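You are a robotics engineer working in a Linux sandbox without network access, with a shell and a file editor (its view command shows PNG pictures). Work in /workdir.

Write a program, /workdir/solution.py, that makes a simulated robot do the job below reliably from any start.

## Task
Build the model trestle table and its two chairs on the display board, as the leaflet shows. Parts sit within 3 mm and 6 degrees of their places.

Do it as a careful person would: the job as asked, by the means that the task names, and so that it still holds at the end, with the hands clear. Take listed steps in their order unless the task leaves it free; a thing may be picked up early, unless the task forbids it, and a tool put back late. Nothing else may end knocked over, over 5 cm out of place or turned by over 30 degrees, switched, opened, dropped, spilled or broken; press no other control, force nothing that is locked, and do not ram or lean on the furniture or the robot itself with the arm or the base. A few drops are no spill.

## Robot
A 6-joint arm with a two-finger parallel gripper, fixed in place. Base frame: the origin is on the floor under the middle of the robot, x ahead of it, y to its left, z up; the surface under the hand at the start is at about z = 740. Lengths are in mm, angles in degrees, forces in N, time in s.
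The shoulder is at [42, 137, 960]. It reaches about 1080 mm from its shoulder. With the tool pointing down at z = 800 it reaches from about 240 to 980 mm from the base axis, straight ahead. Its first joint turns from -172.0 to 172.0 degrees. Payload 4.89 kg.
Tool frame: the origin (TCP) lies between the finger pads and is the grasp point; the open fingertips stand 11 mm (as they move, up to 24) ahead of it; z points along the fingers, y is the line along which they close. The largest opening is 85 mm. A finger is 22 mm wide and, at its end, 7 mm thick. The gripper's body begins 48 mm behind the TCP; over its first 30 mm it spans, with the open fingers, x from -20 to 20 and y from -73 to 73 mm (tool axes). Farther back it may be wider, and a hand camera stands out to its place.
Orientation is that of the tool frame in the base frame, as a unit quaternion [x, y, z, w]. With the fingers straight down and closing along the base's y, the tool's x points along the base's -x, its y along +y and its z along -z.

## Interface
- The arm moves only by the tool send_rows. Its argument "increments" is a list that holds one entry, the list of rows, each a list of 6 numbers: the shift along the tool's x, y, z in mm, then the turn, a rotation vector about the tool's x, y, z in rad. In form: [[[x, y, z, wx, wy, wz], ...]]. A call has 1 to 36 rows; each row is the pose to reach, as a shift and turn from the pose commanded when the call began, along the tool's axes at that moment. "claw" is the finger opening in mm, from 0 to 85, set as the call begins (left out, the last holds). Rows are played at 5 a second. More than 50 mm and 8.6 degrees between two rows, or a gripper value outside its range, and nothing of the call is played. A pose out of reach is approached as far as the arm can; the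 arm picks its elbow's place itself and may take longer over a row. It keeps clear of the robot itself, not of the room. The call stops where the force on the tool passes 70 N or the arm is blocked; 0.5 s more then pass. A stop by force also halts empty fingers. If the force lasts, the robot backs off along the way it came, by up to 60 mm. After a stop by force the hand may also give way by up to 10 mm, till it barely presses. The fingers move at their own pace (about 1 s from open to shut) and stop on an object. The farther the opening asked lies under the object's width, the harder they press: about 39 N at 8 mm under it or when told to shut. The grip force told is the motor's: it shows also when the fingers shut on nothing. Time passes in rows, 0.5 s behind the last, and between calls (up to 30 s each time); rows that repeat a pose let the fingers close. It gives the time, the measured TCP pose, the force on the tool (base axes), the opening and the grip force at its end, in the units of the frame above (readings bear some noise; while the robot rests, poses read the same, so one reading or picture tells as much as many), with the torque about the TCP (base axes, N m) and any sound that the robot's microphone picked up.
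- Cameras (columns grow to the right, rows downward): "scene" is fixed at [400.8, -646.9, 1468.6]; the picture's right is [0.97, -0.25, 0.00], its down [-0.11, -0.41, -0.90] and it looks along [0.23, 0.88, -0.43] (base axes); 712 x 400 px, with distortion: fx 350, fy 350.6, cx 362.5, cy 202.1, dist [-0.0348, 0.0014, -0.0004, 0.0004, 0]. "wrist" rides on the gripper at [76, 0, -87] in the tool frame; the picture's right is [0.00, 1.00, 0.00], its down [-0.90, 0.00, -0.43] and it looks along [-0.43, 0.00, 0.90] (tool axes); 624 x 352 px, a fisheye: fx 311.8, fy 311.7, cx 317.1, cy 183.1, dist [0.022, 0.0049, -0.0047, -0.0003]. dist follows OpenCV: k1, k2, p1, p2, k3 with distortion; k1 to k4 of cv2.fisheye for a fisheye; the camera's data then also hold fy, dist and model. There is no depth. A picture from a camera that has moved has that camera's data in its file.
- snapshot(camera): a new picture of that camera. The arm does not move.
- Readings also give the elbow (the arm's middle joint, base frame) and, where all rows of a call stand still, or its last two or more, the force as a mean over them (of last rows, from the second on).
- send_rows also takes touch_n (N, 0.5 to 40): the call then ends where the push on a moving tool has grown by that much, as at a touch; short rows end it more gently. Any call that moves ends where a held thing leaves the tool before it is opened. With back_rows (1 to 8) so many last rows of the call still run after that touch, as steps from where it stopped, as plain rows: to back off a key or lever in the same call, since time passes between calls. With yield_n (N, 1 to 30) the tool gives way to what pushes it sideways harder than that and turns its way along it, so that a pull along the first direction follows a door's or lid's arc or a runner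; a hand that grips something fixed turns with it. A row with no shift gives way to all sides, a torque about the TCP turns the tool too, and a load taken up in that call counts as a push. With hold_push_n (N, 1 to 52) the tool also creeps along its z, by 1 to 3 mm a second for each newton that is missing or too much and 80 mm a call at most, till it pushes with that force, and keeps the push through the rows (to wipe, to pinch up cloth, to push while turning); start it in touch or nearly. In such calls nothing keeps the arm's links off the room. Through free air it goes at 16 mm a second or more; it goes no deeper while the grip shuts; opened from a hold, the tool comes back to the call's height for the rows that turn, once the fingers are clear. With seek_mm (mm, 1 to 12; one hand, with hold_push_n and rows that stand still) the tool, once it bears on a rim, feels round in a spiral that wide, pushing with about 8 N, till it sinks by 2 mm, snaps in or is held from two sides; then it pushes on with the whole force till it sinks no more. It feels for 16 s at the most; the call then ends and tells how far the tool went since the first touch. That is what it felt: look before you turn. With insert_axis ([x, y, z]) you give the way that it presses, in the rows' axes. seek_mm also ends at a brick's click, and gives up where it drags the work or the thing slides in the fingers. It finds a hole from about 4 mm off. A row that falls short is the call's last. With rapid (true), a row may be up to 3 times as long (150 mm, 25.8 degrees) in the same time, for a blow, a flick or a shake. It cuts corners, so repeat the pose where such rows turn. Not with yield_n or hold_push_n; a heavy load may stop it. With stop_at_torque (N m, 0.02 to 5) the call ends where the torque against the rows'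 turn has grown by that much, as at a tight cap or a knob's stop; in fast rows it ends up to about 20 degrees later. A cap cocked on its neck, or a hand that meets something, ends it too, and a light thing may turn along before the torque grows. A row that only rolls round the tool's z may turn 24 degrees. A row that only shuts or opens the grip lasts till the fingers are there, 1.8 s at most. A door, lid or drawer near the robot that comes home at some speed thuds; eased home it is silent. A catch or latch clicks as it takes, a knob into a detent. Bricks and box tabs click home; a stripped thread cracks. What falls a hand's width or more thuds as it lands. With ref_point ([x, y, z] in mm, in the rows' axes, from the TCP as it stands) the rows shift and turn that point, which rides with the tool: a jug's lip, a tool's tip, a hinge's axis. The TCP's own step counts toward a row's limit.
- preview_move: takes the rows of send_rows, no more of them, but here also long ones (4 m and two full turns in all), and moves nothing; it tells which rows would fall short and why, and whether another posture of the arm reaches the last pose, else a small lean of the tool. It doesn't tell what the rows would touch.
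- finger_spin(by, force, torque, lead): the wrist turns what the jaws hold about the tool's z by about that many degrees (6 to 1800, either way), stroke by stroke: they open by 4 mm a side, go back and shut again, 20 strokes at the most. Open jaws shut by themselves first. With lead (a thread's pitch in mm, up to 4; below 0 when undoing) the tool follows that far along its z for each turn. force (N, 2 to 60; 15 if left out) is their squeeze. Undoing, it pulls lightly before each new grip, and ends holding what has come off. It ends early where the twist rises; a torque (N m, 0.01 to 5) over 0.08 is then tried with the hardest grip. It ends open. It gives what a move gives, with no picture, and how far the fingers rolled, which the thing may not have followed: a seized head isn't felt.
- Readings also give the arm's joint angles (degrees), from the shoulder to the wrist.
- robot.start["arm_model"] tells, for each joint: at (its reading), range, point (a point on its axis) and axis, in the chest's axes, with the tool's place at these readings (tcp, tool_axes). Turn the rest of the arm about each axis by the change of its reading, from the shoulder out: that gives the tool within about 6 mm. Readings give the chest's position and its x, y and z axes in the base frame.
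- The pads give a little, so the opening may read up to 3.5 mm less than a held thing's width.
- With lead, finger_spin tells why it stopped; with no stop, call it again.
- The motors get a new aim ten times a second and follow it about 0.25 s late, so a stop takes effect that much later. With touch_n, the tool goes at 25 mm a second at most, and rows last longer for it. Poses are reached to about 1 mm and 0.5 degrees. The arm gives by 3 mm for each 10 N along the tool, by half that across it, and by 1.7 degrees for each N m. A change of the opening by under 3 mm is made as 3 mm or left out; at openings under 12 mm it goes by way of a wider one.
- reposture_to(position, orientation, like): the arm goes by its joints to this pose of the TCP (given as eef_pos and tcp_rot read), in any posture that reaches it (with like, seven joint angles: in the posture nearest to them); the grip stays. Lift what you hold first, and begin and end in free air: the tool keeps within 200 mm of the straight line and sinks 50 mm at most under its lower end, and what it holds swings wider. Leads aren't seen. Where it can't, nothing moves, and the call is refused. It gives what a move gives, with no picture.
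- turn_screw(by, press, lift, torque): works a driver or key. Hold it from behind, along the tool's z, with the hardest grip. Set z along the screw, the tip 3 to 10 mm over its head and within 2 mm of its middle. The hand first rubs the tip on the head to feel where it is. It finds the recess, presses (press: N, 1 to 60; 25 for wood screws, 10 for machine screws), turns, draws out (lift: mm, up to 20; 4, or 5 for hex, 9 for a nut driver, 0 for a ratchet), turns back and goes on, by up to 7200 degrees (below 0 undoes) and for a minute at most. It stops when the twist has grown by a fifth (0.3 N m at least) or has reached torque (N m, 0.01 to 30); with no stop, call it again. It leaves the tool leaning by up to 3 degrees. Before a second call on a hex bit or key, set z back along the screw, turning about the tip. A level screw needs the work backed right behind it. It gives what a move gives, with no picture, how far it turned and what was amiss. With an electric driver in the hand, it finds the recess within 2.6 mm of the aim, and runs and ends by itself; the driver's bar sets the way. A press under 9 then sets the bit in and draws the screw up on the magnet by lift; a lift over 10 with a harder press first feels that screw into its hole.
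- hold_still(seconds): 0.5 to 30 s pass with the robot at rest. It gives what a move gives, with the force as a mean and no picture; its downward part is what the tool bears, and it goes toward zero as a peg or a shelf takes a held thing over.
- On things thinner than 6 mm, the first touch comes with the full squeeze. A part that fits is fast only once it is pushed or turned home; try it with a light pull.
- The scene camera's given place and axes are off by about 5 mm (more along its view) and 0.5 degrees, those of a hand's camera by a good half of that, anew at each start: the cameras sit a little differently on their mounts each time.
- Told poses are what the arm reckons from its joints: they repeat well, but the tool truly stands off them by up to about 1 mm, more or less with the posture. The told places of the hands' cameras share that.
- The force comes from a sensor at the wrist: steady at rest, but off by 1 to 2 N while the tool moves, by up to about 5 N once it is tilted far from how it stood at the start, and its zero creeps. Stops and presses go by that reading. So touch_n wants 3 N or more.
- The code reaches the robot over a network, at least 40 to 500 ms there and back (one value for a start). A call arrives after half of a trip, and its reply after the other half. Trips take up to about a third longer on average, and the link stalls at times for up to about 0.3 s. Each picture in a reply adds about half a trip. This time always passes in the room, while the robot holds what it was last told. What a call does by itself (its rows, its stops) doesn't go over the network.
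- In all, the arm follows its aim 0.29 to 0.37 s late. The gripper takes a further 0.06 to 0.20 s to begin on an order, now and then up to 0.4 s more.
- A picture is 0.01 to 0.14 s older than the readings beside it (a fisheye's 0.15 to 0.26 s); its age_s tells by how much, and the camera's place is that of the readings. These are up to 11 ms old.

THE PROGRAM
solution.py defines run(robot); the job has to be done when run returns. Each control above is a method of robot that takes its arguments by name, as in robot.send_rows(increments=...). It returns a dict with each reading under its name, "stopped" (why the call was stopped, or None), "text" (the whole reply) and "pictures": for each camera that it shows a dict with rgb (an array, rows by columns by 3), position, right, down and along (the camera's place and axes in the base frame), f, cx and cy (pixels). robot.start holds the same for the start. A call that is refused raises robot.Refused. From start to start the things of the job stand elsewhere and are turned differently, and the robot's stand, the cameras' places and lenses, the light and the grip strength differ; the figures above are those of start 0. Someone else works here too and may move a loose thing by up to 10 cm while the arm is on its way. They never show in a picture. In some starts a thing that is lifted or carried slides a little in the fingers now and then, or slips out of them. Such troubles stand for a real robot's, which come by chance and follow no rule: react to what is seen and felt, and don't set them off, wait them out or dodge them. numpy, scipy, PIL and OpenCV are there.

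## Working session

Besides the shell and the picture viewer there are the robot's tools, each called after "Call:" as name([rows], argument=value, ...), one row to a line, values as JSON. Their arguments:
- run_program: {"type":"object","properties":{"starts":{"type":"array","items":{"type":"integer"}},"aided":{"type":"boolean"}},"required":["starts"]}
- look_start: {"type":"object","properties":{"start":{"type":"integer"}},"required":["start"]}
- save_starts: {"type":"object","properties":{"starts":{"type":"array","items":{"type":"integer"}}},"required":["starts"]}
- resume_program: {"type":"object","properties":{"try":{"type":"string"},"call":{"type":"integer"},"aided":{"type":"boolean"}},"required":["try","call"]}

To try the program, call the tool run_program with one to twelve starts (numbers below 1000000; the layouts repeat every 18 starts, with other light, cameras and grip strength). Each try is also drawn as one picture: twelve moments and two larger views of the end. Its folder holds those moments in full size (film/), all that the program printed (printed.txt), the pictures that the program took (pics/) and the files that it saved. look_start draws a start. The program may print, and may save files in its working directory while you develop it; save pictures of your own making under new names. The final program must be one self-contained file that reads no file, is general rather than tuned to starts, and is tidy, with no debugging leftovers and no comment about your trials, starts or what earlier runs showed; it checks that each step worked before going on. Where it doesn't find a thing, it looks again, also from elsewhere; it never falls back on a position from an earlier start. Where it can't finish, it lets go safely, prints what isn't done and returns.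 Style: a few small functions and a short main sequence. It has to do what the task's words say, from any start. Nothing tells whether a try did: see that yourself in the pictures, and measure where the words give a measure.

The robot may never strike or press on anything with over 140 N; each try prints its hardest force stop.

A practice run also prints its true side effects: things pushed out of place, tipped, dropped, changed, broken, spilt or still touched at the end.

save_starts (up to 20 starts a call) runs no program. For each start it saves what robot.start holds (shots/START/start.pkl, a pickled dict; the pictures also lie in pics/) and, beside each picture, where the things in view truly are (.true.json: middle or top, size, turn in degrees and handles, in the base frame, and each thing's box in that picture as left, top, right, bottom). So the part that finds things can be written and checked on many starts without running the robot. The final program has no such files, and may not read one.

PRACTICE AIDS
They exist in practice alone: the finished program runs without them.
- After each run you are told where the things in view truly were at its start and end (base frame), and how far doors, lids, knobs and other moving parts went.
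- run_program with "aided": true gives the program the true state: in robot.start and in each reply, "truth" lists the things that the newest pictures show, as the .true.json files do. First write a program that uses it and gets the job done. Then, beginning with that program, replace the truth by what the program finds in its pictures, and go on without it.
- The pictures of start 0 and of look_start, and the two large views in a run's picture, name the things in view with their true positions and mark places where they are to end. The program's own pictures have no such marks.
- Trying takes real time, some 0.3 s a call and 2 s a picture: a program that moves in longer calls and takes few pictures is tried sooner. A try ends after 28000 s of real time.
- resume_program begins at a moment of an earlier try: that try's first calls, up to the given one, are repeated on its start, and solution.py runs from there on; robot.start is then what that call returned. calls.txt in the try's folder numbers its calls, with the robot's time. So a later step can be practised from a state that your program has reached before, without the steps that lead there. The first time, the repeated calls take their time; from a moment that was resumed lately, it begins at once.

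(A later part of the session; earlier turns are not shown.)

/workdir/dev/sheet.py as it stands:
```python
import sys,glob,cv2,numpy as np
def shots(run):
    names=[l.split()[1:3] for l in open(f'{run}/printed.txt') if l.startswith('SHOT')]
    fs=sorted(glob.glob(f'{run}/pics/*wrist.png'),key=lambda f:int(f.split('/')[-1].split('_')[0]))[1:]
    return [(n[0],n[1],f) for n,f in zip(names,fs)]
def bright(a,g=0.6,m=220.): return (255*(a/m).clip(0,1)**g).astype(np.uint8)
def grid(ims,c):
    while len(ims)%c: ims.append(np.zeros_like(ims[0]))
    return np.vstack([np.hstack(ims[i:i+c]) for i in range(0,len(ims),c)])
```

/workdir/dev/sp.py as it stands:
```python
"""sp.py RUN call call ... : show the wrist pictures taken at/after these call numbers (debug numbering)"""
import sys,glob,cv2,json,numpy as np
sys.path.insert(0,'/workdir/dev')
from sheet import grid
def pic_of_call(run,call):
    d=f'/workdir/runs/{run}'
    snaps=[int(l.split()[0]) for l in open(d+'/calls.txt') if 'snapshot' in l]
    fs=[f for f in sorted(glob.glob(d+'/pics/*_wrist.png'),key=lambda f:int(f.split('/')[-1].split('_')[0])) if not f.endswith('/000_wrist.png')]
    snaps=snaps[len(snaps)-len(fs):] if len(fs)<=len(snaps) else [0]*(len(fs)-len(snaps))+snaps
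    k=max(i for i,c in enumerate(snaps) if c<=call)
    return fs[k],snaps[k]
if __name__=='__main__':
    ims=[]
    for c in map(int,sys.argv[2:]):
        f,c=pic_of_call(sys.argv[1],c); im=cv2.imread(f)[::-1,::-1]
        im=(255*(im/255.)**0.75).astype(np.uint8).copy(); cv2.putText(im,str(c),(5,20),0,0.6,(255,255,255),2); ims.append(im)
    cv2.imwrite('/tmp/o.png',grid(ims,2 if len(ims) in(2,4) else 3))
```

Call:
run_program(starts=[54,57,64,67,69,59], aided=true)

```text
start 54: the program ran to its end; ended at 1317 s after 611 calls; force stops 0; side effects: none; picture: runs/022_start54/film.png
truly, at the start (base frame, mm): table foot middle [678.0, 128.0, 750.0], turned 29.0 degrees; lower arch middle [630.0, 244.0, 766.0], turned -41.0 degrees; upper arch middle [728.0, 179.0, 759.0], turned -143.0 degrees; table bearer middle [306.0, 360.0, 748.0], turned 48.0 degrees; chair frame middle [772.0, -32.0, 769.0], turned 129.0 degrees; chair splat middle [788.0, 351.0, 776.0], turned -45.0 degrees; crest rail middle [700.0, -8.0, 748.0], turned 61.0 degrees; leather seat middle [814.0, 133.0, 747.0], turned 45.0 degrees; table foot middle [563.0, 135.0, 750.0], turned 68.0 degrees; lower arch middle [484.0, 205.0, 766.0], turned 28.0 degrees; upper arch middle [668.0, 523.0, 759.0], turned 28.0 degrees; table bearer middle [449.0, 325.0, 760.0], turned -141.0 degrees; chair frame middle [739.0, 556.0, 769.0], turned 178.0 degrees; chair splat middle [856.0, 283.0, 776.0], turned -45.0 degrees; crest rail middle [746.0, 67.0, 748.0], turned -121.0 degrees; leather seat middle [916.0, 183.0, 747.0], turned 113.0 degrees
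truly, at the end (base frame, mm): table foot middle [678.0, 128.0, 750.0], turned 29.0 degrees; lower arch middle [630.0, 244.0, 766.0], turned -41.0 degrees; upper arch middle [727.0, 179.0, 759.0], turned -143.0 degrees; table bearer middle [306.0, 360.0, 748.0], turned 48.0 degrees; chair frame middle [556.0, 538.0, 777.0], turned -45.0 degrees; chair splat middle [788.0, 351.0, 776.0], turned -45.0 degrees; crest rail middle [700.0, -8.0, 748.0], turned 61.0 degrees; leather seat middle [817.0, 136.0, 747.0], turned 44.0 degrees; table foot middle [563.0, 135.0, 750.0], turned 68.0 degrees; lower arch middle [484.0, 205.0, 766.0], turned 28.0 degrees; upper arch middle [668.0, 523.0, 759.0], turned 28.0 degrees; table bearer middle [449.0, 325.0, 760.0], turned -141.0 degrees; chair frame middle [637.0, 456.0, 777.0], turned -44.0 degrees; chair splat middle [856.0, 283.0, 776.0], turned -45.0 degrees; crest rail middle [743.0, 64.0, 748.0], turned -122.0 degrees; leather seat middle [553.0, 535.0, 809.0], turned 135.0 degrees
the frame has slipped from the fingers
the frame was not gripped as planned
the frame has slipped from the fingers
the seat has slipped from the fingers
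stopped: the seat could not be fitted
not built in: seat, seat, splat, splat, crest, crest, foot, foot, lower, lower, stretcher, upper, upper, bearer, bearer, plank, plank, plank

start 57: the program ran to its end; ended at 1256 s after 593 calls; force stops 0; side effects: none; picture: runs/022_start57/film.png
truly, at the start (base frame, mm): table foot middle [524.0, 193.0, 750.0], turned 130.0 degrees; lower arch middle [811.0, -12.0, 766.0], turned -72.0 degrees; upper arch middle [785.0, 89.0, 759.0], turned -131.0 degrees; table bearer middle [393.0, 265.0, 760.0], turned -133.0 degrees; chair frame middle [810.0, 484.0, 769.0], turned 149.0 degrees; chair splat middle [772.0, 338.0, 776.0], turned -45.0 degrees; crest rail middle [716.0, 13.0, 748.0], turned 43.0 degrees; leather seat middle [867.0, 33.0, 747.0], turned -116.0 degrees; table foot middle [652.0, 251.0, 750.0], turned 96.0 degrees; lower arch middle [961.0, 357.0, 766.0], turned 37.0 degrees; upper arch middle [563.0, 137.0, 759.0], turned -138.0 degrees; table bearer middle [463.0, 272.0, 760.0], turned 40.0 degrees; chair frame middle [720.0, 167.0, 769.0], turned -31.0 degrees; chair splat middle [840.0, 270.0, 776.0], turned -45.0 degrees; crest rail middle [820.0, 135.0, 748.0], turned -160.0 degrees; leather seat middle [682.0, 88.0, 747.0], turned -119.0 degrees
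truly, at the end (base frame, mm): table foot middle [575.0, 365.0, 764.0], turned 135.0 degrees; lower arch middle [465.0, 476.0, 792.0], turned -45.0 degrees; chair frame middle [637.0, 455.0, 777.0], turned -45.0 degrees; chair splat middle [652.0, 470.0, 830.0], turned -45.0 degrees; crest rail middle [569.0, 553.0, 864.0], turned 135.0 degrees; leather seat middle [552.0, 535.0, 809.0], turned -45.0 degrees; table foot middle [465.0, 476.0, 764.0], turned 135.0 degrees; lower arch middle [576.0, 365.0, 792.0], turned -45.0 degrees; table bearer middle [576.0, 365.0, 843.0], turned 135.0 degrees; chair frame middle [555.0, 538.0, 777.0], turned -45.0 degrees; chair splat middle [569.0, 553.0, 830.0], turned -45.0 degrees; crest rail middle [652.0, 470.0, 864.0], turned -45.0 degrees; leather seat middle [634.0, 452.0, 809.0], turned 135.0 degrees; table stretcher middle [521.0, 420.0, 800.0], turned -45.0 degrees; table plank middle [489.0, 388.0, 848.0], turned -45.0 degrees; table plank middle [554.0, 453.0, 848.0], turned -45.0 degrees
the splat is not between the fingers
the foot has slipped from the fingers
the table and both chairs are built

start 64: the program ran to its end; ended at 1062 s after 392 calls; force stops 0; side effects: none; picture: runs/022_start64/film.png
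truly, at the start (base frame, mm): table foot middle [575.0, 183.0, 750.0], turned -132.0 degrees; lower arch middle [754.0, 129.0, 766.0], turned -158.0 degrees; upper arch middle [825.0, 46.0, 759.0], turned -112.0 degrees; table bearer middle [443.0, 336.0, 760.0], turned 45.0 degrees; chair frame middle [901.0, 400.0, 769.0], turned -126.0 degrees; chair splat middle [780.0, 389.0, 776.0], turned -42.0 degrees; crest rail middle [788.0, 551.0, 748.0], turned -27.0 degrees; leather seat middle [835.0, 138.0, 747.0], turned -62.0 degrees; table foot middle [684.0, 97.0, 750.0], turned 53.0 degrees; lower arch middle [916.0, 206.0, 766.0], turned -146.0 degrees; upper arch middle [848.0, 95.0, 760.0], turned -142.0 degrees; table bearer middle [366.0, 334.0, 748.0], turned -130.0 degrees; chair frame middle [634.0, 242.0, 769.0], turned 117.0 degrees; chair splat middle [851.0, 325.0, 776.0], turned -42.0 degrees; crest rail middle [765.0, 217.0, 748.0], turned 62.0 degrees; leather seat middle [981.0, 316.0, 747.0], turned -72.0 degrees
truly, at the end (base frame, mm): table foot middle [575.0, 183.0, 750.0], turned -132.0 degrees; lower arch middle [754.0, 129.0, 766.0], turned -158.0 degrees; upper arch middle [825.0, 46.0, 759.0], turned -112.0 degrees; table bearer middle [443.0, 336.0, 760.0], turned 45.0 degrees; chair frame middle [672.0, 491.0, 777.0], turned -45.0 degrees; chair splat middle [780.0, 389.0, 776.0], turned -42.0 degrees; crest rail middle [788.0, 551.0, 748.0], turned -27.0 degrees; leather seat middle [587.0, 569.0, 809.0], turned -45.0 degrees; table foot middle [684.0, 97.0, 750.0], turned 53.0 degrees; lower arch middle [916.0, 206.0, 766.0], turned -146.0 degrees; upper arch middle [851.0, 98.0, 759.0], turned -144.0 degrees; table bearer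 middle [366.0, 334.0, 748.0], turned -130.0 degrees; chair frame middle [590.0, 572.0, 777.0], turned -45.0 degrees; chair splat middle [851.0, 325.0, 776.0], turned -42.0 degrees; crest rail middle [765.0, 217.0, 748.0], turned 62.0 degrees; leather seat middle [669.0, 488.0, 809.0], turned -44.0 degrees
the seat has slipped from the fingers
no way was found to move the seat aside
no way was found to move the seat aside
no way was found to move the seat aside
no way was found to move the seat aside
no way was found to move the seat aside
no way was found to move the seat aside
no way was found to move the seat aside
stopped: the seat could not be fitted
not built in: seat, splat, splat, crest, crest, foot, foot, lower, lower, stretcher, upper, upper, bearer, bearer, plank, plank, plank

start 67: the program ran to its end; ended at 2458 s after 1024 calls; force stops 0; side effects: none; picture: runs/022_start67/film.png
truly, at the start (base frame, mm): table foot middle [632.0, 190.0, 750.0], turned 137.0 degrees; lower arch middle [601.0, 254.0, 766.0], turned 140.0 degrees; upper arch middle [716.0, 463.0, 759.0], turned -144.0 degrees; table bearer middle [340.0, 360.0, 760.0], turned 32.0 degrees; chair frame middle [865.0, 155.0, 769.0], turned 37.0 degrees; chair splat middle [730.0, 370.0, 776.0], turned -50.0 degrees; crest rail middle [615.0, 71.0, 748.0], turned -139.0 degrees; leather seat middle [745.0, 166.0, 747.0], turned 44.0 degrees; table foot middle [459.0, 263.0, 750.0], turned -51.0 degrees; lower arch middle [723.0, 74.0, 766.0], turned -130.0 degrees; upper arch middle [844.0, 371.0, 759.0], turned -149.0 degrees; table bearer middle [381.0, 385.0, 760.0], turned 32.0 degrees; chair frame middle [724.0, 543.0, 769.0], turned 126.0 degrees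; chair splat middle [792.0, 297.0, 776.0], turned -50.0 degrees; crest rail middle [917.0, 115.0, 748.0], turned 71.0 degrees; leather seat middle [555.0, 197.0, 747.0], turned 139.0 degrees
truly, at the end (base frame, mm): table foot middle [539.0, 402.0, 764.0], turned 135.0 degrees; lower arch middle [540.0, 402.0, 792.0], turned -45.0 degrees; chair frame middle [519.0, 573.0, 777.0], turned -45.0 degrees; chair splat middle [616.0, 506.0, 830.0], turned -45.0 degrees; crest rail middle [534.0, 588.0, 864.0], turned -45.0 degrees; leather seat middle [598.0, 489.0, 809.0], turned -45.0 degrees; table foot middle [430.0, 512.0, 764.0], turned -45.0 degrees; lower arch middle [430.0, 512.0, 792.0], turned -45.0 degrees; table bearer middle [540.0, 402.0, 843.0], turned -45.0 degrees; chair frame middle [601.0, 491.0, 777.0], turned -45.0 degrees; chair splat middle [534.0, 588.0, 830.0], turned -45.0 degrees; crest rail middle [617.0, 507.0, 864.0], turned 135.0 degrees; leather seat middle [516.0, 571.0, 809.0], turned 135.0 degrees; table stretcher middle [485.0, 457.0, 800.0], turned 135.0 degrees; table plank middle [485.0, 457.0, 848.0], turned 135.0 degrees; table plank middle [518.0, 489.0, 848.0], turned 135.0 degrees
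the frame has slipped from the fingers
the foot has slipped from the fingers
the lower has slipped from the fingers
the lower has slipped from the fingers
the upper has slipped from the fingers
the upper has slipped from the fingers
the plank has slipped from the fingers
the plank has slipped from the fingers
the table and both chairs are built

start 69: the program ran to its end; ended at 1183 s after 465 calls; force stops 0; side effects: none; picture: runs/022_start69/film.png
truly, at the start (base frame, mm): table foot middle [508.0, 157.0, 750.0], turned 44.0 degrees; lower arch middle [886.0, 193.0, 766.0], turned -100.0 degrees; upper arch middle [771.0, 409.0, 759.0], turned -110.0 degrees; table bearer middle [284.0, 421.0, 760.0], turned 50.0 degrees; chair frame middle [611.0, 297.0, 769.0], turned -141.0 degrees; chair splat middle [734.0, 361.0, 776.0], turned -43.0 degrees; crest rail middle [628.0, 199.0, 748.0], turned -106.0 degrees; leather seat middle [804.0, 22.0, 747.0], turned -55.0 degrees; table foot middle [705.0, -11.0, 750.0], turned -120.0 degrees; lower arch middle [842.0, 123.0, 766.0], turned -106.0 degrees; upper arch middle [735.0, 495.0, 759.0], turned 120.0 degrees; table bearer middle [336.0, 440.0, 760.0], turned 53.0 degrees; chair frame middle [732.0, 155.0, 769.0], turned -108.0 degrees; chair splat middle [804.0, 296.0, 776.0], turned -43.0 degrees; crest rail middle [619.0, 97.0, 748.0], turned 140.0 degrees; leather seat middle [411.0, 331.0, 747.0], turned 160.0 degrees
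truly, at the end (base frame, mm): table foot middle [171.0, 554.0, 765.0], turned 129.0 degrees; lower arch middle [886.0, 193.0, 766.0], turned -100.0 degrees; upper arch middle [771.0, 409.0, 759.0], turned -110.0 degrees; table bearer middle [578.0, 253.0, 748.0], turned 135.0 degrees; chair frame middle [601.0, 491.0, 777.0], turned -45.0 degrees; chair splat middle [734.0, 361.0, 776.0], turned -43.0 degrees; crest rail middle [628.0, 199.0, 748.0], turned -106.0 degrees; leather seat middle [517.0, 570.0, 809.0], turned -45.0 degrees; table foot middle [705.0, -11.0, 750.0], turned -120.0 degrees; lower arch middle [842.0, 123.0, 766.0], turned -106.0 degrees; upper arch middle [735.0, 495.0, 759.0], turned 120.0 degrees; table bearer middle [768.0, 63.0, 748.0], turned 75.0 degrees; chair frame middle [520.0, 573.0, 777.0], turned -45.0 degrees; chair splat middle [804.0, 296.0, 776.0], turned -43.0 degrees; crest rail middle [619.0, 97.0, 748.0], turned 140.0 degrees; leather seat middle [409.0, 324.0, 757.0], turned 159.0 degrees
the seat has slipped from the fingers
the foot has slipped from the fingers
no way was found to move the seat aside
no way was found to move the seat aside
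no way was found to move the seat aside
no way was found to move the seat aside
no way was found to move the seat aside
no way was found to move the seat aside
no way was found to move the seat aside
stopped: the seat could not be fitted
not built in: seat, splat, splat, crest, crest, foot, foot, lower, lower, stretcher, upper, upper, bearer, bearer, plank, plank, plank

start 59: the program ran to its end; ended at 1533 s after 578 calls; force stops 0; side effects: none; picture: runs/022_start59/film.png
truly, at the start (base frame, mm): table foot middle [533.0, 307.0, 750.0], turned 65.0 degrees; lower arch middle [408.0, 337.0, 766.0], turned 14.0 degrees; upper arch middle [614.0, 182.0, 759.0], turned -48.0 degrees; table bearer middle [325.0, 419.0, 760.0], turned 49.0 degrees; chair frame middle [795.0, 644.0, 769.0], turned 48.0 degrees; chair splat middle [737.0, 444.0, 776.0], turned -45.0 degrees; crest rail middle [441.0, 379.0, 748.0], turned 150.0 degrees; leather seat middle [864.0, 197.0, 747.0], turned -137.0 degrees; table foot middle [727.0, 76.0, 750.0], turned -32.0 degrees; lower arch middle [885.0, 328.0, 766.0], turned 29.0 degrees; upper arch middle [668.0, 141.0, 759.0], turned -43.0 degrees; table bearer middle [241.0, 535.0, 748.0], turned -114.0 degrees; chair frame middle [772.0, 231.0, 769.0], turned 48.0 degrees; chair splat middle [805.0, 376.0, 776.0], turned -45.0 degrees; crest rail middle [651.0, 243.0, 748.0], turned -19.0 degrees; leather seat middle [896.0, 444.0, 747.0], turned 135.0 degrees
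truly, at the end (base frame, mm): table foot middle [533.0, 307.0, 750.0], turned 65.0 degrees; lower arch middle [408.0, 337.0, 766.0], turned 14.0 degrees; upper arch middle [614.0, 182.0, 759.0], turned -48.0 degrees; table bearer middle [325.0, 419.0, 760.0], turned 49.0 degrees; chair frame middle [601.0, 561.0, 777.0], turned -45.0 degrees; chair splat middle [534.0, 658.0, 831.0], turned 135.0 degrees; crest rail middle [441.0, 379.0, 748.0], turned 150.0 degrees; leather seat middle [516.0, 640.0, 809.0], turned 135.0 degrees; table foot middle [727.0, 76.0, 750.0], turned -32.0 degrees; lower arch middle [885.0, 328.0, 766.0], turned 29.0 degrees; upper arch middle [668.0, 141.0, 759.0], turned -43.0 degrees; table bearer middle [241.0, 535.0, 748.0], turned -114.0 degrees; chair frame middle [519.0, 643.0, 777.0], turned -45.0 degrees; chair splat middle [697.0, 490.0, 772.0], turned -45.0 degrees; crest rail middle [651.0, 243.0, 748.0], turned -19.0 degrees; leather seat middle [598.0, 559.0, 809.0], turned 135.0 degrees
the splat has slipped from the fingers
the fingers met something beside the splat
the fingers met something beside the splat
the splat is not where it was seen
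the splat was not gripped as planned
no way was found to move the splat aside
no way was found to move the splat aside
no way was found to move the splat aside
no way was found to move the splat aside
no way was found to move the splat aside
no way was found to move the splat aside
no way was found to move the splat aside
no way was found to move the splat aside
no way was found to move the splat aside
no way was found to move the splat aside
stopped: the splat could not be fitted
not built in: splat, crest, crest, foot, foot, lower, lower, stretcher, upper, upper, bearer, bearer, plank, plank, plank
```

```bash
cd /workdir; for s in 54 64 69; do echo "== $s"; sed -n '/=== step 3/,$p' runs/022_start$s/log.txt | grep -Ev "\] (fix|under|pregrasp|down|grip|in\?) " | cut -c1-150 | head -28; done; echo == 59; sed -n '/=== step 5/,$p' runs/022_start59/log.txt | grep -Ev "\] (fix|under|in\?) " | cut -c1-150 | head -40
```

```text
== 54
== 64
[95] === step 3 cpu 43
[100] settle 1.24 1.15 -1.2
[100] inspect seat [-0.35 -0.18  0.19 -2.56 -0.32 -0.03] 0.65 z -0.0 tilt 0.0
[100] plan seat [  0.     5.93  29.12 119.28 119.28 -15.7 ] 43 57.0 4.61 0.0
[108] held [ 0.09 -0.04 -0.01  0.03 -0.41  0.01] 0.72 loose [-0.03  0.2  -0.94] 0.74
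[110] held [ 0.26 -0.08 -0.01 -0.01 -0.36  0.03] 0.7 loose [-0.22  0.95 -2.09] 0.71
[111] insert err [ 0.17 -0.75  0.06 -0.25  0.11 -0.06] [-0.2  0.   3. ] [-0.04, -0.05, 0.0]  None
[112] held [ 0.01 -0.    0.    0.    0.   -0.  ] 0.03 loose [ 0.58  2.42 -0.04] 0.04
[114] set down [-0.16  0.65 -0.08 -0.05  0.06 -0.12] stopped in row 12: the force on the tool changed by as much  
[121] settle 1.97 2.03 -1.86
[121] inspect seat [-0.34  0.36  0.02 -0.06  0.02 -0.13] 0.68 z -0.0 tilt 0.0
[121] plan seat [  0.     5.93  29.12 119.28 119.28 -15.7 ] 43 57.0 4.61 0.0
[129] held [ 0.48 -0.16  0.    0.02 -0.35  0.  ] 0.72 loose [ 0.2   0.53 -1.14] 0.74
[131] held [ 0.27 -0.04 -0.01 -0.04 -0.35  0.07] 0.72 loose [ 0.    1.27 -2.17] 0.74
[132] insert err [-0.15 -0.63  0.48 -0.06 -0.09 -0.12] [-0.1  0.   3.5] [0.06, 0.05, 0.01]  None
[133] held [-0.01 -0.03  0.    0.01 -0.   -0.01] 0.08 loose [ 0.11  0.48 -0.03] 0.04
[135] set down [-0.4   0.4  -0.06 -0.01 -0.56 -0.29] stopped in row 12: the force on the tool changed by as much  
[142] settle 1.29 1.22 -1.24
[142] inspect seat [ 0.11 -0.04 -0.18  0.55 -0.06 -0.03] 0.65 z -0.0 tilt 0.0
[142] plan seat [  0.     5.93  29.12 119.28 119.28 -15.7 ] 43 57.0 4.7 0.0
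[150] held [ 0.32  0.11 -0.   -0.01 -0.46  0.04] 0.69 loose [-0.19  1.06 -2.  ] 0.72
[152] held [ 0.24 -0.11 -0.   -0.02 -0.31  0.02] 0.71 loose [-0.14  1.13 -2.08] 0.73
[153] insert err [ 0.11 -0.58  0.15 -0.12 -0.07 -0.4 ] [-0.3  0.   3.1] [-0.01, -0.1, 0.0]  None
[154] held [-0.02 -0.02  0.    0.   -0.   -0.01] 0.06 loose [ 0.1   0.49 -0.05] 0.09
[154] INJECT at [664.76 483.74 831.95]
[156] set down [ 216.27  255.36 -144.18   -6.67   -0.07  -26.79] dropped lost
[158] >>> the seat has slipped from the fingers
[188] settle 30.13 76.86 -20.55
== 69
[119] === step 3 cpu 52
[124] settle 25.18 90.69 -1.38
[124] inspect seat [-0.26  0.24 -0.06 -0.05  0.47 -0.19] 0.63 z 16.24 tilt 90.69
[149] settle 25.76 91.18 -1.93
[149] inspect seat [ 0.4  -0.5  -0.21  0.5  -0.41  0.13] 0.61 z 15.75 tilt 91.18
[153] settle 1.58 4.98 10.48
[153] inspect bearer [ 0.11 -1.21  0.29 -6.8   0.08 -0.12] 0.67 z 12.02 tilt 0.0
[153] aside bearer [  0.     0.    26.32   0.   180.01   0.  ] 29.9 4.54 to [ 480.   -110.      0.02] 0.1
[161] set down [ 0.03  0.38 -0.19  0.21 -0.06  0.15] stopped in row 13: the force on the tool changed by as much  
[168] settle 25.86 91.31 -2.04
[168] inspect seat [-0.13 -0.03 -0.13  0.13  0.29 -0.14] 0.62 z 15.72 tilt 91.31
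[193] settle 26.36 91.01 -2.55
[193] inspect seat [-0.23 -0.52  0.19 -0.31  0.15 -0.13] 0.63 z 15.19 tilt 91.01
[197] settle 1.51 5.28 10.55
[197] inspect bearer [ 0.12 -0.63  0.21 -3.98  0.06 -0.04] 0.67 z 12.02 tilt 0.0
[197] aside bearer [  0.     0.    26.32   0.   180.01   0.  ] 29.9 4.96 to [ 210.   -110.      0.02] 0.1
[205] set down [-0.64 -0.05 -0.22 -0.04 -0.07 -0.3 ] stopped in row 13: the force on the tool changed by as much  
[212] settle 25.84 91.54 -2.01
[212] inspect seat [ 0.09  0.63 -0.    0.54 -0.47  0.05] 0.63 z 15.82 tilt 91.54
[237] settle 26.24 91.47 -2.41
[237] inspect seat [ 0.05 -0.37 -0.13 -0.07  0.16 -0.14] 0.61 z 15.46 tilt 91.47
[241] settle 1.09 2.64 -1.06
[241] inspect foot [ 0.1  -0.2   0.16 -0.21 -0.1  -0.12] 0.61 z 0.02 tilt 0.0
[241] aside foot [  0.     0.    25.38   0.   180.01   0.  ] 31.4 3.83 to [-510.   -170.      0.02] 0.1
[248] INJECT at [180.04 543.76 813.48]
[250] set down [ 65.82 -96.98 -49.63   0.28  -0.22  19.03] dropped lost
[252] >>> the foot has slipped from the fingers
[261] settle 20.33 18.17 -2.81
== 59
[286] === step 5 cpu 89
[291] settle 58.69 105.27 -1.73
[291] inspect splat [-0.22 -0.12  0.15  0.18  0.42  0.19] 0.58 z 39.25 tilt 105.27
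[316] settle 58.99 105.39 -1.52
[316] inspect splat [ 0.32 -0.04 -0.02 -0.16 -0.12 -0.05] 0.57 z 39.57 tilt 105.39
[316] >>> no way was found to move the splat aside
[320] settle 58.81 105.43 -1.74
[320] inspect splat [-0.18  0.09 -0.03  0.   -0.05 -0.14] 0.56 z 39.41 tilt 105.43
[345] settle 58.88 105.33 -1.59
[345] inspect splat [ 0.07 -0.11  0.04 -0.02  0.1   0.15] 0.57 z 39.46 tilt 105.33
[345] >>> no way was found to move the splat aside
[349] settle 58.57 105.74 -2.23
[349] inspect splat [-0.28  0.06 -0.01 -0.05 -0.4   0.07] 0.56 z 39.19 tilt 105.74
[374] settle 58.28 105.55 -2.36
[374] inspect splat [-0.28 -0.01  0.12  0.04  0.19 -0.17] 0.56 z 38.89 tilt 105.55
[374] >>> no way was found to move the splat aside
[378] settle 59.3 105.62 -1.4
[378] inspect splat [ 0.98  0.05 -0.32  0.07 -0.07 -0.07] 0.58 z 39.92 tilt 105.62
[403] settle 58.85 105.5 -1.77
[403] inspect splat [-0.49  0.04  0.04  0.22  0.12  0.24] 0.56 z 39.43 tilt 105.5
[403] >>> no way was found to move the splat aside
[407] settle 59.14 105.49 -1.45
[407] inspect splat [ 0.34 -0.03  0.1  -0.02  0.02 -0.13] 0.57 z 39.74 tilt 105.49
[432] settle 58.72 105.28 -1.7
[432] inspect splat [-0.4  -0.1   0.19 -0.13  0.21 -0.04] 0.6 z 39.29 tilt 105.28
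[432] >>> no way was found to move the splat aside
[436] settle 59.31 105.1 -0.96
[436] inspect splat [ 0.55  0.2  -0.14  0.28  0.18 -0.14] 0.57 z 39.86 tilt 105.1
[461] settle 58.6 105.08 -1.66
[461] inspect splat [-0.69 -0.29  0.19 -0.33  0.01  0.25] 0.61 z 39.14 tilt 105.08
[461] >>> no way was found to move the splat aside
[465] settle 58.12 105.04 -2.1
[465] inspect splat [-0.48  0.16  0.04  0.16  0.05 -0.13] 0.58 z 38.66 tilt 105.04
[490] settle 58.17 104.94 -1.97
[490] inspect splat [ 0.07  0.04  0.1  -0.21  0.09  0.04] 0.58 z 38.7 tilt 104.94
[490] >>> no way was found to move the splat aside
[494] settle 59.05 105.58 -1.62
[494] inspect splat [ 0.86 -0.09 -0.46  0.13 -0.63  0.02] 0.57 z 39.65 tilt 105.58
[519] settle 59.02 105.44 -1.54
[519] inspect splat [-0.    0.01  0.15 -0.2   0.13 -0.  ] 0.57 z 39.61 tilt 105.44
```

```bash
cd /workdir && sed -n '/=== step 2/,$p' runs/022_start54/log.txt | grep -Ev "\] (fix|under|pregrasp|down|grip|in\?) " | cut -c1-140 | head -30; echo; sed -n '/^\[188\]/,$p' runs/022_start64/log.txt | grep -Ev "\] (fix|under|pregrasp|down|grip|in\?) " | cut -c1-140 | head -8; echo;  sed -n '/=== step 4/,/=== step 5/p' runs/022_start59/log.txt | grep -Ev "\] (fix|under|in\?|pregrasp|settle) " | cut -c1-140 | head -44
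python - <<'E'
import sys; sys.path.insert(0,'/workdir/dev')
import cv2,numpy as np
from sp import pic_of_call
from sheet import grid
ims=[]
for run,c in (('022_start64',112),('022_start64',188),('022_start69',124),('022_start59',289),('022_start59',291),('022_start54',330)):
    f,c=pic_of_call(run,c); im=cv2.imread(f)[::-1,::-1]; im=(255*(im/255.)**0.75).astype(np.uint8).copy(); cv2.putText(im,f'{run[-2:]} {c}',(5,20),0,0.6,(255,255,255),2); ims.append(im)
cv2.imwrite('/tmp/o.png',grid(ims,2))
E
```

```text
[221] === step 2 cpu 98
[226] settle 2.8 2.93 -2.65
[226] inspect seat [ 0.48 -0.31  0.12 -1.16  1.12  0.02] 0.45 z 0.0 tilt 0.0
[226] plan seat [  0.     0.    27.56 127.29 127.29   0.  ] 43 57.0 2.13 0.0
[233] INJECT at [550.47 533.66 858.93]
[235] set down [197.09 466.38 -84.75   0.07   0.2  -21.99] dropped lost
[237] >>> the seat has slipped from the fingers
[246] settle 4.22 5.11 -3.94
[246] inspect seat [ 4.02 -4.23  0.17 -5.36 -3.87 -1.93] 0.61 z -0.0 tilt 0.0
[246] plan seat [  0.     0.    28.61   0.   180.01   0.  ] 35 49.0 1.97 0.0
[254] held [ 0.19  0.35  0.01 -0.11  0.14  0.03] 0.62 loose [-0.52  1.46 -1.51] 0.62
[256] held [-0.05 -0.   -0.01 -0.15 -0.41  0.02] 0.69 loose [ 0.01  0.27 -0.9 ] 0.68
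[257] insert err [ -0.31   0.34 -14.7   -0.16  -0.36  -0.09] [-0.3  0.7  0.9] [-0.06, -0.05, 0.01] row 4: the force on the tool  None
[259] held [ 0.12  0.02 -0.01 -0.13 -0.28  0.05] 0.71 loose [-0.54  1.42 -2.36] 0.69
[260] insert err [  0.28   0.99 -14.5   -0.26  -0.27   0.41] [-1.1  0.2  2.8] [-0.14, -0.15, -0.01] row 3: the force on the tool  None
[262] held [ 0.13 -0.03 -0.   -0.08 -0.19  0.03] 0.72 loose [-0.52  1.42 -2.41] 0.69
[263] insert err [ -0.83   0.93 -14.67  -0.04  -0.08   0.  ] [-0.7  0.7  2. ] [-0.14, -0.19, -0.01] row 3: the force on the tool  None
[265] held [ 0.03 -0.   -0.   -0.04 -0.1   0.  ] 0.71 loose [-0.55  1.39 -2.4 ] 0.69
[266] insert err [  2.01   0.27 -14.36  -0.1   -0.18  -0.04] [-0.3  0.4  1.9] [-0.1, -0.14, -0.01] row 4: the force on the tool  None
[268] held [-0.    0.04 -0.01  0.1  -0.21 -0.06] 0.76 loose [ 0.07  0.05 -0.97] 0.72
[269] insert err [  0.49  -2.42 -14.4    0.14  -0.33  -0.28] [-0.4  1.7  2.7] [-0.1, -0.17, 0.02] row 3: the force on the tool  None
[271] held [ 0.11  0.04 -0.01  0.03 -0.17  0.06] 0.77 loose [ 0.05  0.12 -1.18] 0.74
[272] insert err [  0.47  -0.06 -14.2    0.24  -0.04   0.12] [-0.8  1.   1.8] [-0.16, -0.1, 0.01] row 4: the force on the tool  None
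[274] held [-0.03 -0.03 -0.01 -0.02 -0.2  -0.1 ] 0.74 loose [-0.5   1.13 -2.73] 0.72
[275] insert err [ -2.61   0.26 -14.24   0.22  -0.24   0.01] [-1.9  0.9  3.4] [-0.16, -0.13, -0.01] row 4: the force on the tool  None
[277] held [ 0.01 -0.01 -0.01 -0.15 -0.14  0.04] 0.73 loose [ 0.01  0.02 -1.41] 0.7
[278] insert err [  1.93   0.26 -14.16  -0.17   0.22   0.2 ] [-0.1  0.3  2.9] [-0.14, -0.2, 0.0] row 4: the force on the tool  None
[280] set down [ 0.29  0.91  0.65 -0.19 -0.37 -0.17] stopped in row 12: the force on the tool changed by as much  
[287] settle 3.97 4.84 -3.72
[287] inspect seat [-0.58 -0.46  0.67 -0.19  0.36 -0.28] 0.62 z -0.0 tilt 0.0

[188] settle 30.13 76.86 -20.55
[188] stray [338.5  339.28 782.05] 41 seat [350.5  347.27 746.75] 76.86 0.44 True
[192] settle 31.43 80.14 -21.31
[192] inspect seat [ 1.73 -1.34  0.63  2.16 -3.46 90.87] 0.54 z 5.38 tilt 80.14
[217] settle 31.31 80.97 -21.05
[217] inspect seat [ 0.03  0.19  0.19 -0.93  0.03 90.8 ] 0.59 z 5.31 tilt 80.97
[217] >>> no way was found to move the seat aside
[221] settle 32.22 80.94 -21.97

[118] === step 4 cpu 46
[123] inspect splat [-0.75 -0.59  0.22 -0.73  0.24  0.09] 0.51 z 4.0 tilt 0.0
[123] plan splat [   0.      0.     51.03  127.29 -127.29    0.  ] 51.8 65.8 1.5 0.0
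[127] down [ 0.02 -0.26 -0.41  0.02 -0.36 -0.3 ] [ 0.2 -0.4  0.2] None
[128] grip 51.8 52.0 17.8 [ 0.3 -0.8  0.7]
[130] INJECT at [682.66 504.71 891.64]
[132] set down [ -6.43 284.08 -96.08   0.13   0.04   0.21] dropped lost
[134] >>> the splat has slipped from the fingers
[143] inspect splat [ 4.91  1.31 -1.84  1.58 -6.41 -0.07] 0.31 z 4.0 tilt 0.0
[143] plan splat [   0.      0.     53.03  127.29 -127.29    0.  ] 51.8 59.8 3.17 0.0
[147] down [  0.31  -0.62 -14.15   0.19  -0.16  -0.03] [ 0.3 -0.2  0.2] stopped in row 9: the force on the tool changed by as much as was as
[147] >>> the fingers met something beside the splat
[153] inspect splat [ 0.51 -1.01  0.   -1.34 -0.   -0.03] 0.46 z 4.0 tilt 0.0
[178] inspect splat [ 0.13  0.12 -0.    0.   -0.    0.01] 0.48 z 4.0 tilt 0.0
[178] aside splat [   0.     -8.99   67.7  -116.41  116.41   20.53] 73.33 32.32 to [240. -50.   0.] 0.08
[182] down [ 0.06  0.99  0.69 -0.04  0.06  0.18] [-0.3  0.1  0.3] None
[183] grip 51.8 52.5 18.5 [0.  0.4 0.7]
[186] set down [-0.97  0.09 -1.21 -0.21 -0.27 -0.15] stopped in row 13: the force on the tool changed by as much  
[193] inspect splat [ 1.77 -0.58  0.   -0.    0.    0.06] 0.33 z 4.0 tilt 0.0
[193] plan splat [   0.      0.     53.03  127.29 -127.29    0.  ] 51.8 65.8 1.47 0.0
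[197] down [-0.25  0.84 -4.46 -0.41  0.07 -0.06] [ 0.1 -0.4 -0.1] stopped in row 11: the force on the tool changed by as much as was asked; 
[197] >>> the fingers met something beside the splat
[203] >>> the splat is not where it was seen
[211] inspect splat [ 1.57  1.43 -4.    0.    0.   -1.12] 0.33 z 0.0 tilt 0.0
[211] plan splat [   0.      0.     53.03  127.29 -127.29    0.  ] 51.8 65.8 1.47 0.0
[215] down [-0.09  0.64  0.14 -0.14  0.31 -0.27] [-0.3  0.2  1. ] None
[216] grip 51.8 63.2 20.0 [-0.4  0.   1. ]
[216] >>> the splat was not gripped as planned
[227] stray [695.93 494.62 756.89] 873 splat [699.06 489.28 770.72] 105.69 0.55 True
[231] inspect splat [-0.1  -1.44  0.02  0.37  0.05 -0.5 ] 0.52 z 3.32 tilt 90.0
[256] inspect splat [-0.05 -0.    0.02 -0.   -0.07  0.  ] 0.52 z 3.32 tilt 90.0
[256] aside splat [  0.   -17.83  43.   -69.29 -69.29 -69.29] 65.8 14.06 to [448.15 -66.25   3.33] 89.96
[260] down [-0.24 -0.13 -0.3   0.14 -0.07 -0.17] [-0.1 -0.9  0.7] None
[261] grip 51.8 52.0 17.9 [ 0.2 -0.9  1.2]
[264] set down [-0.18  0.03 -1.01 -0.    0.12  0.03] stopped in row 13: the force on the tool changed by as much  
[271] inspect splat [-0.49 -0.42 -1.66 -0.16  0.13 -0.07] 0.43 z 3.32 tilt 90.0
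[271] plan splat [  0.   -19.44  59.31 -97.53  97.53  45.48] 51.8 65.8 9.66 0.0
[275] down [-0.91 -0.65  0.2  -0.16  0.   -0.35] [-0.1 -1.   0.8] None
[276] grip 51.8 52.0 17.9 [-0.2 -1.1  1.1]
[279] held [ 0.13  0.15  0.01 -0.19 -0.16  0.43] 0.56 loose [ 0.19  0.04 -0.55] 0.55
[281] held [ 0.04  0.02  0.01  0.03 -0.12  0.12] 0.55 loose [ 0.19  0.04 -0.59] 0.55
[282] insert err [ 0.23 -0.23 -0.44 -0.06 -0.29 -0.44] [ 0.6 -0.3 -0.6] [0.12, -0.09, 0.1] row 13: the force on the tool None
[283] held [-0.25 -0.04 -0.   -0.04 -0.04  0.11] 0.55 loose [-0.01 -0.07 -0.64] 0.56
[286] verify [0.19 0.14 0.41 0.31 0.05 0.42] 0.56 offset 0.64 home 0.53 0.18
```

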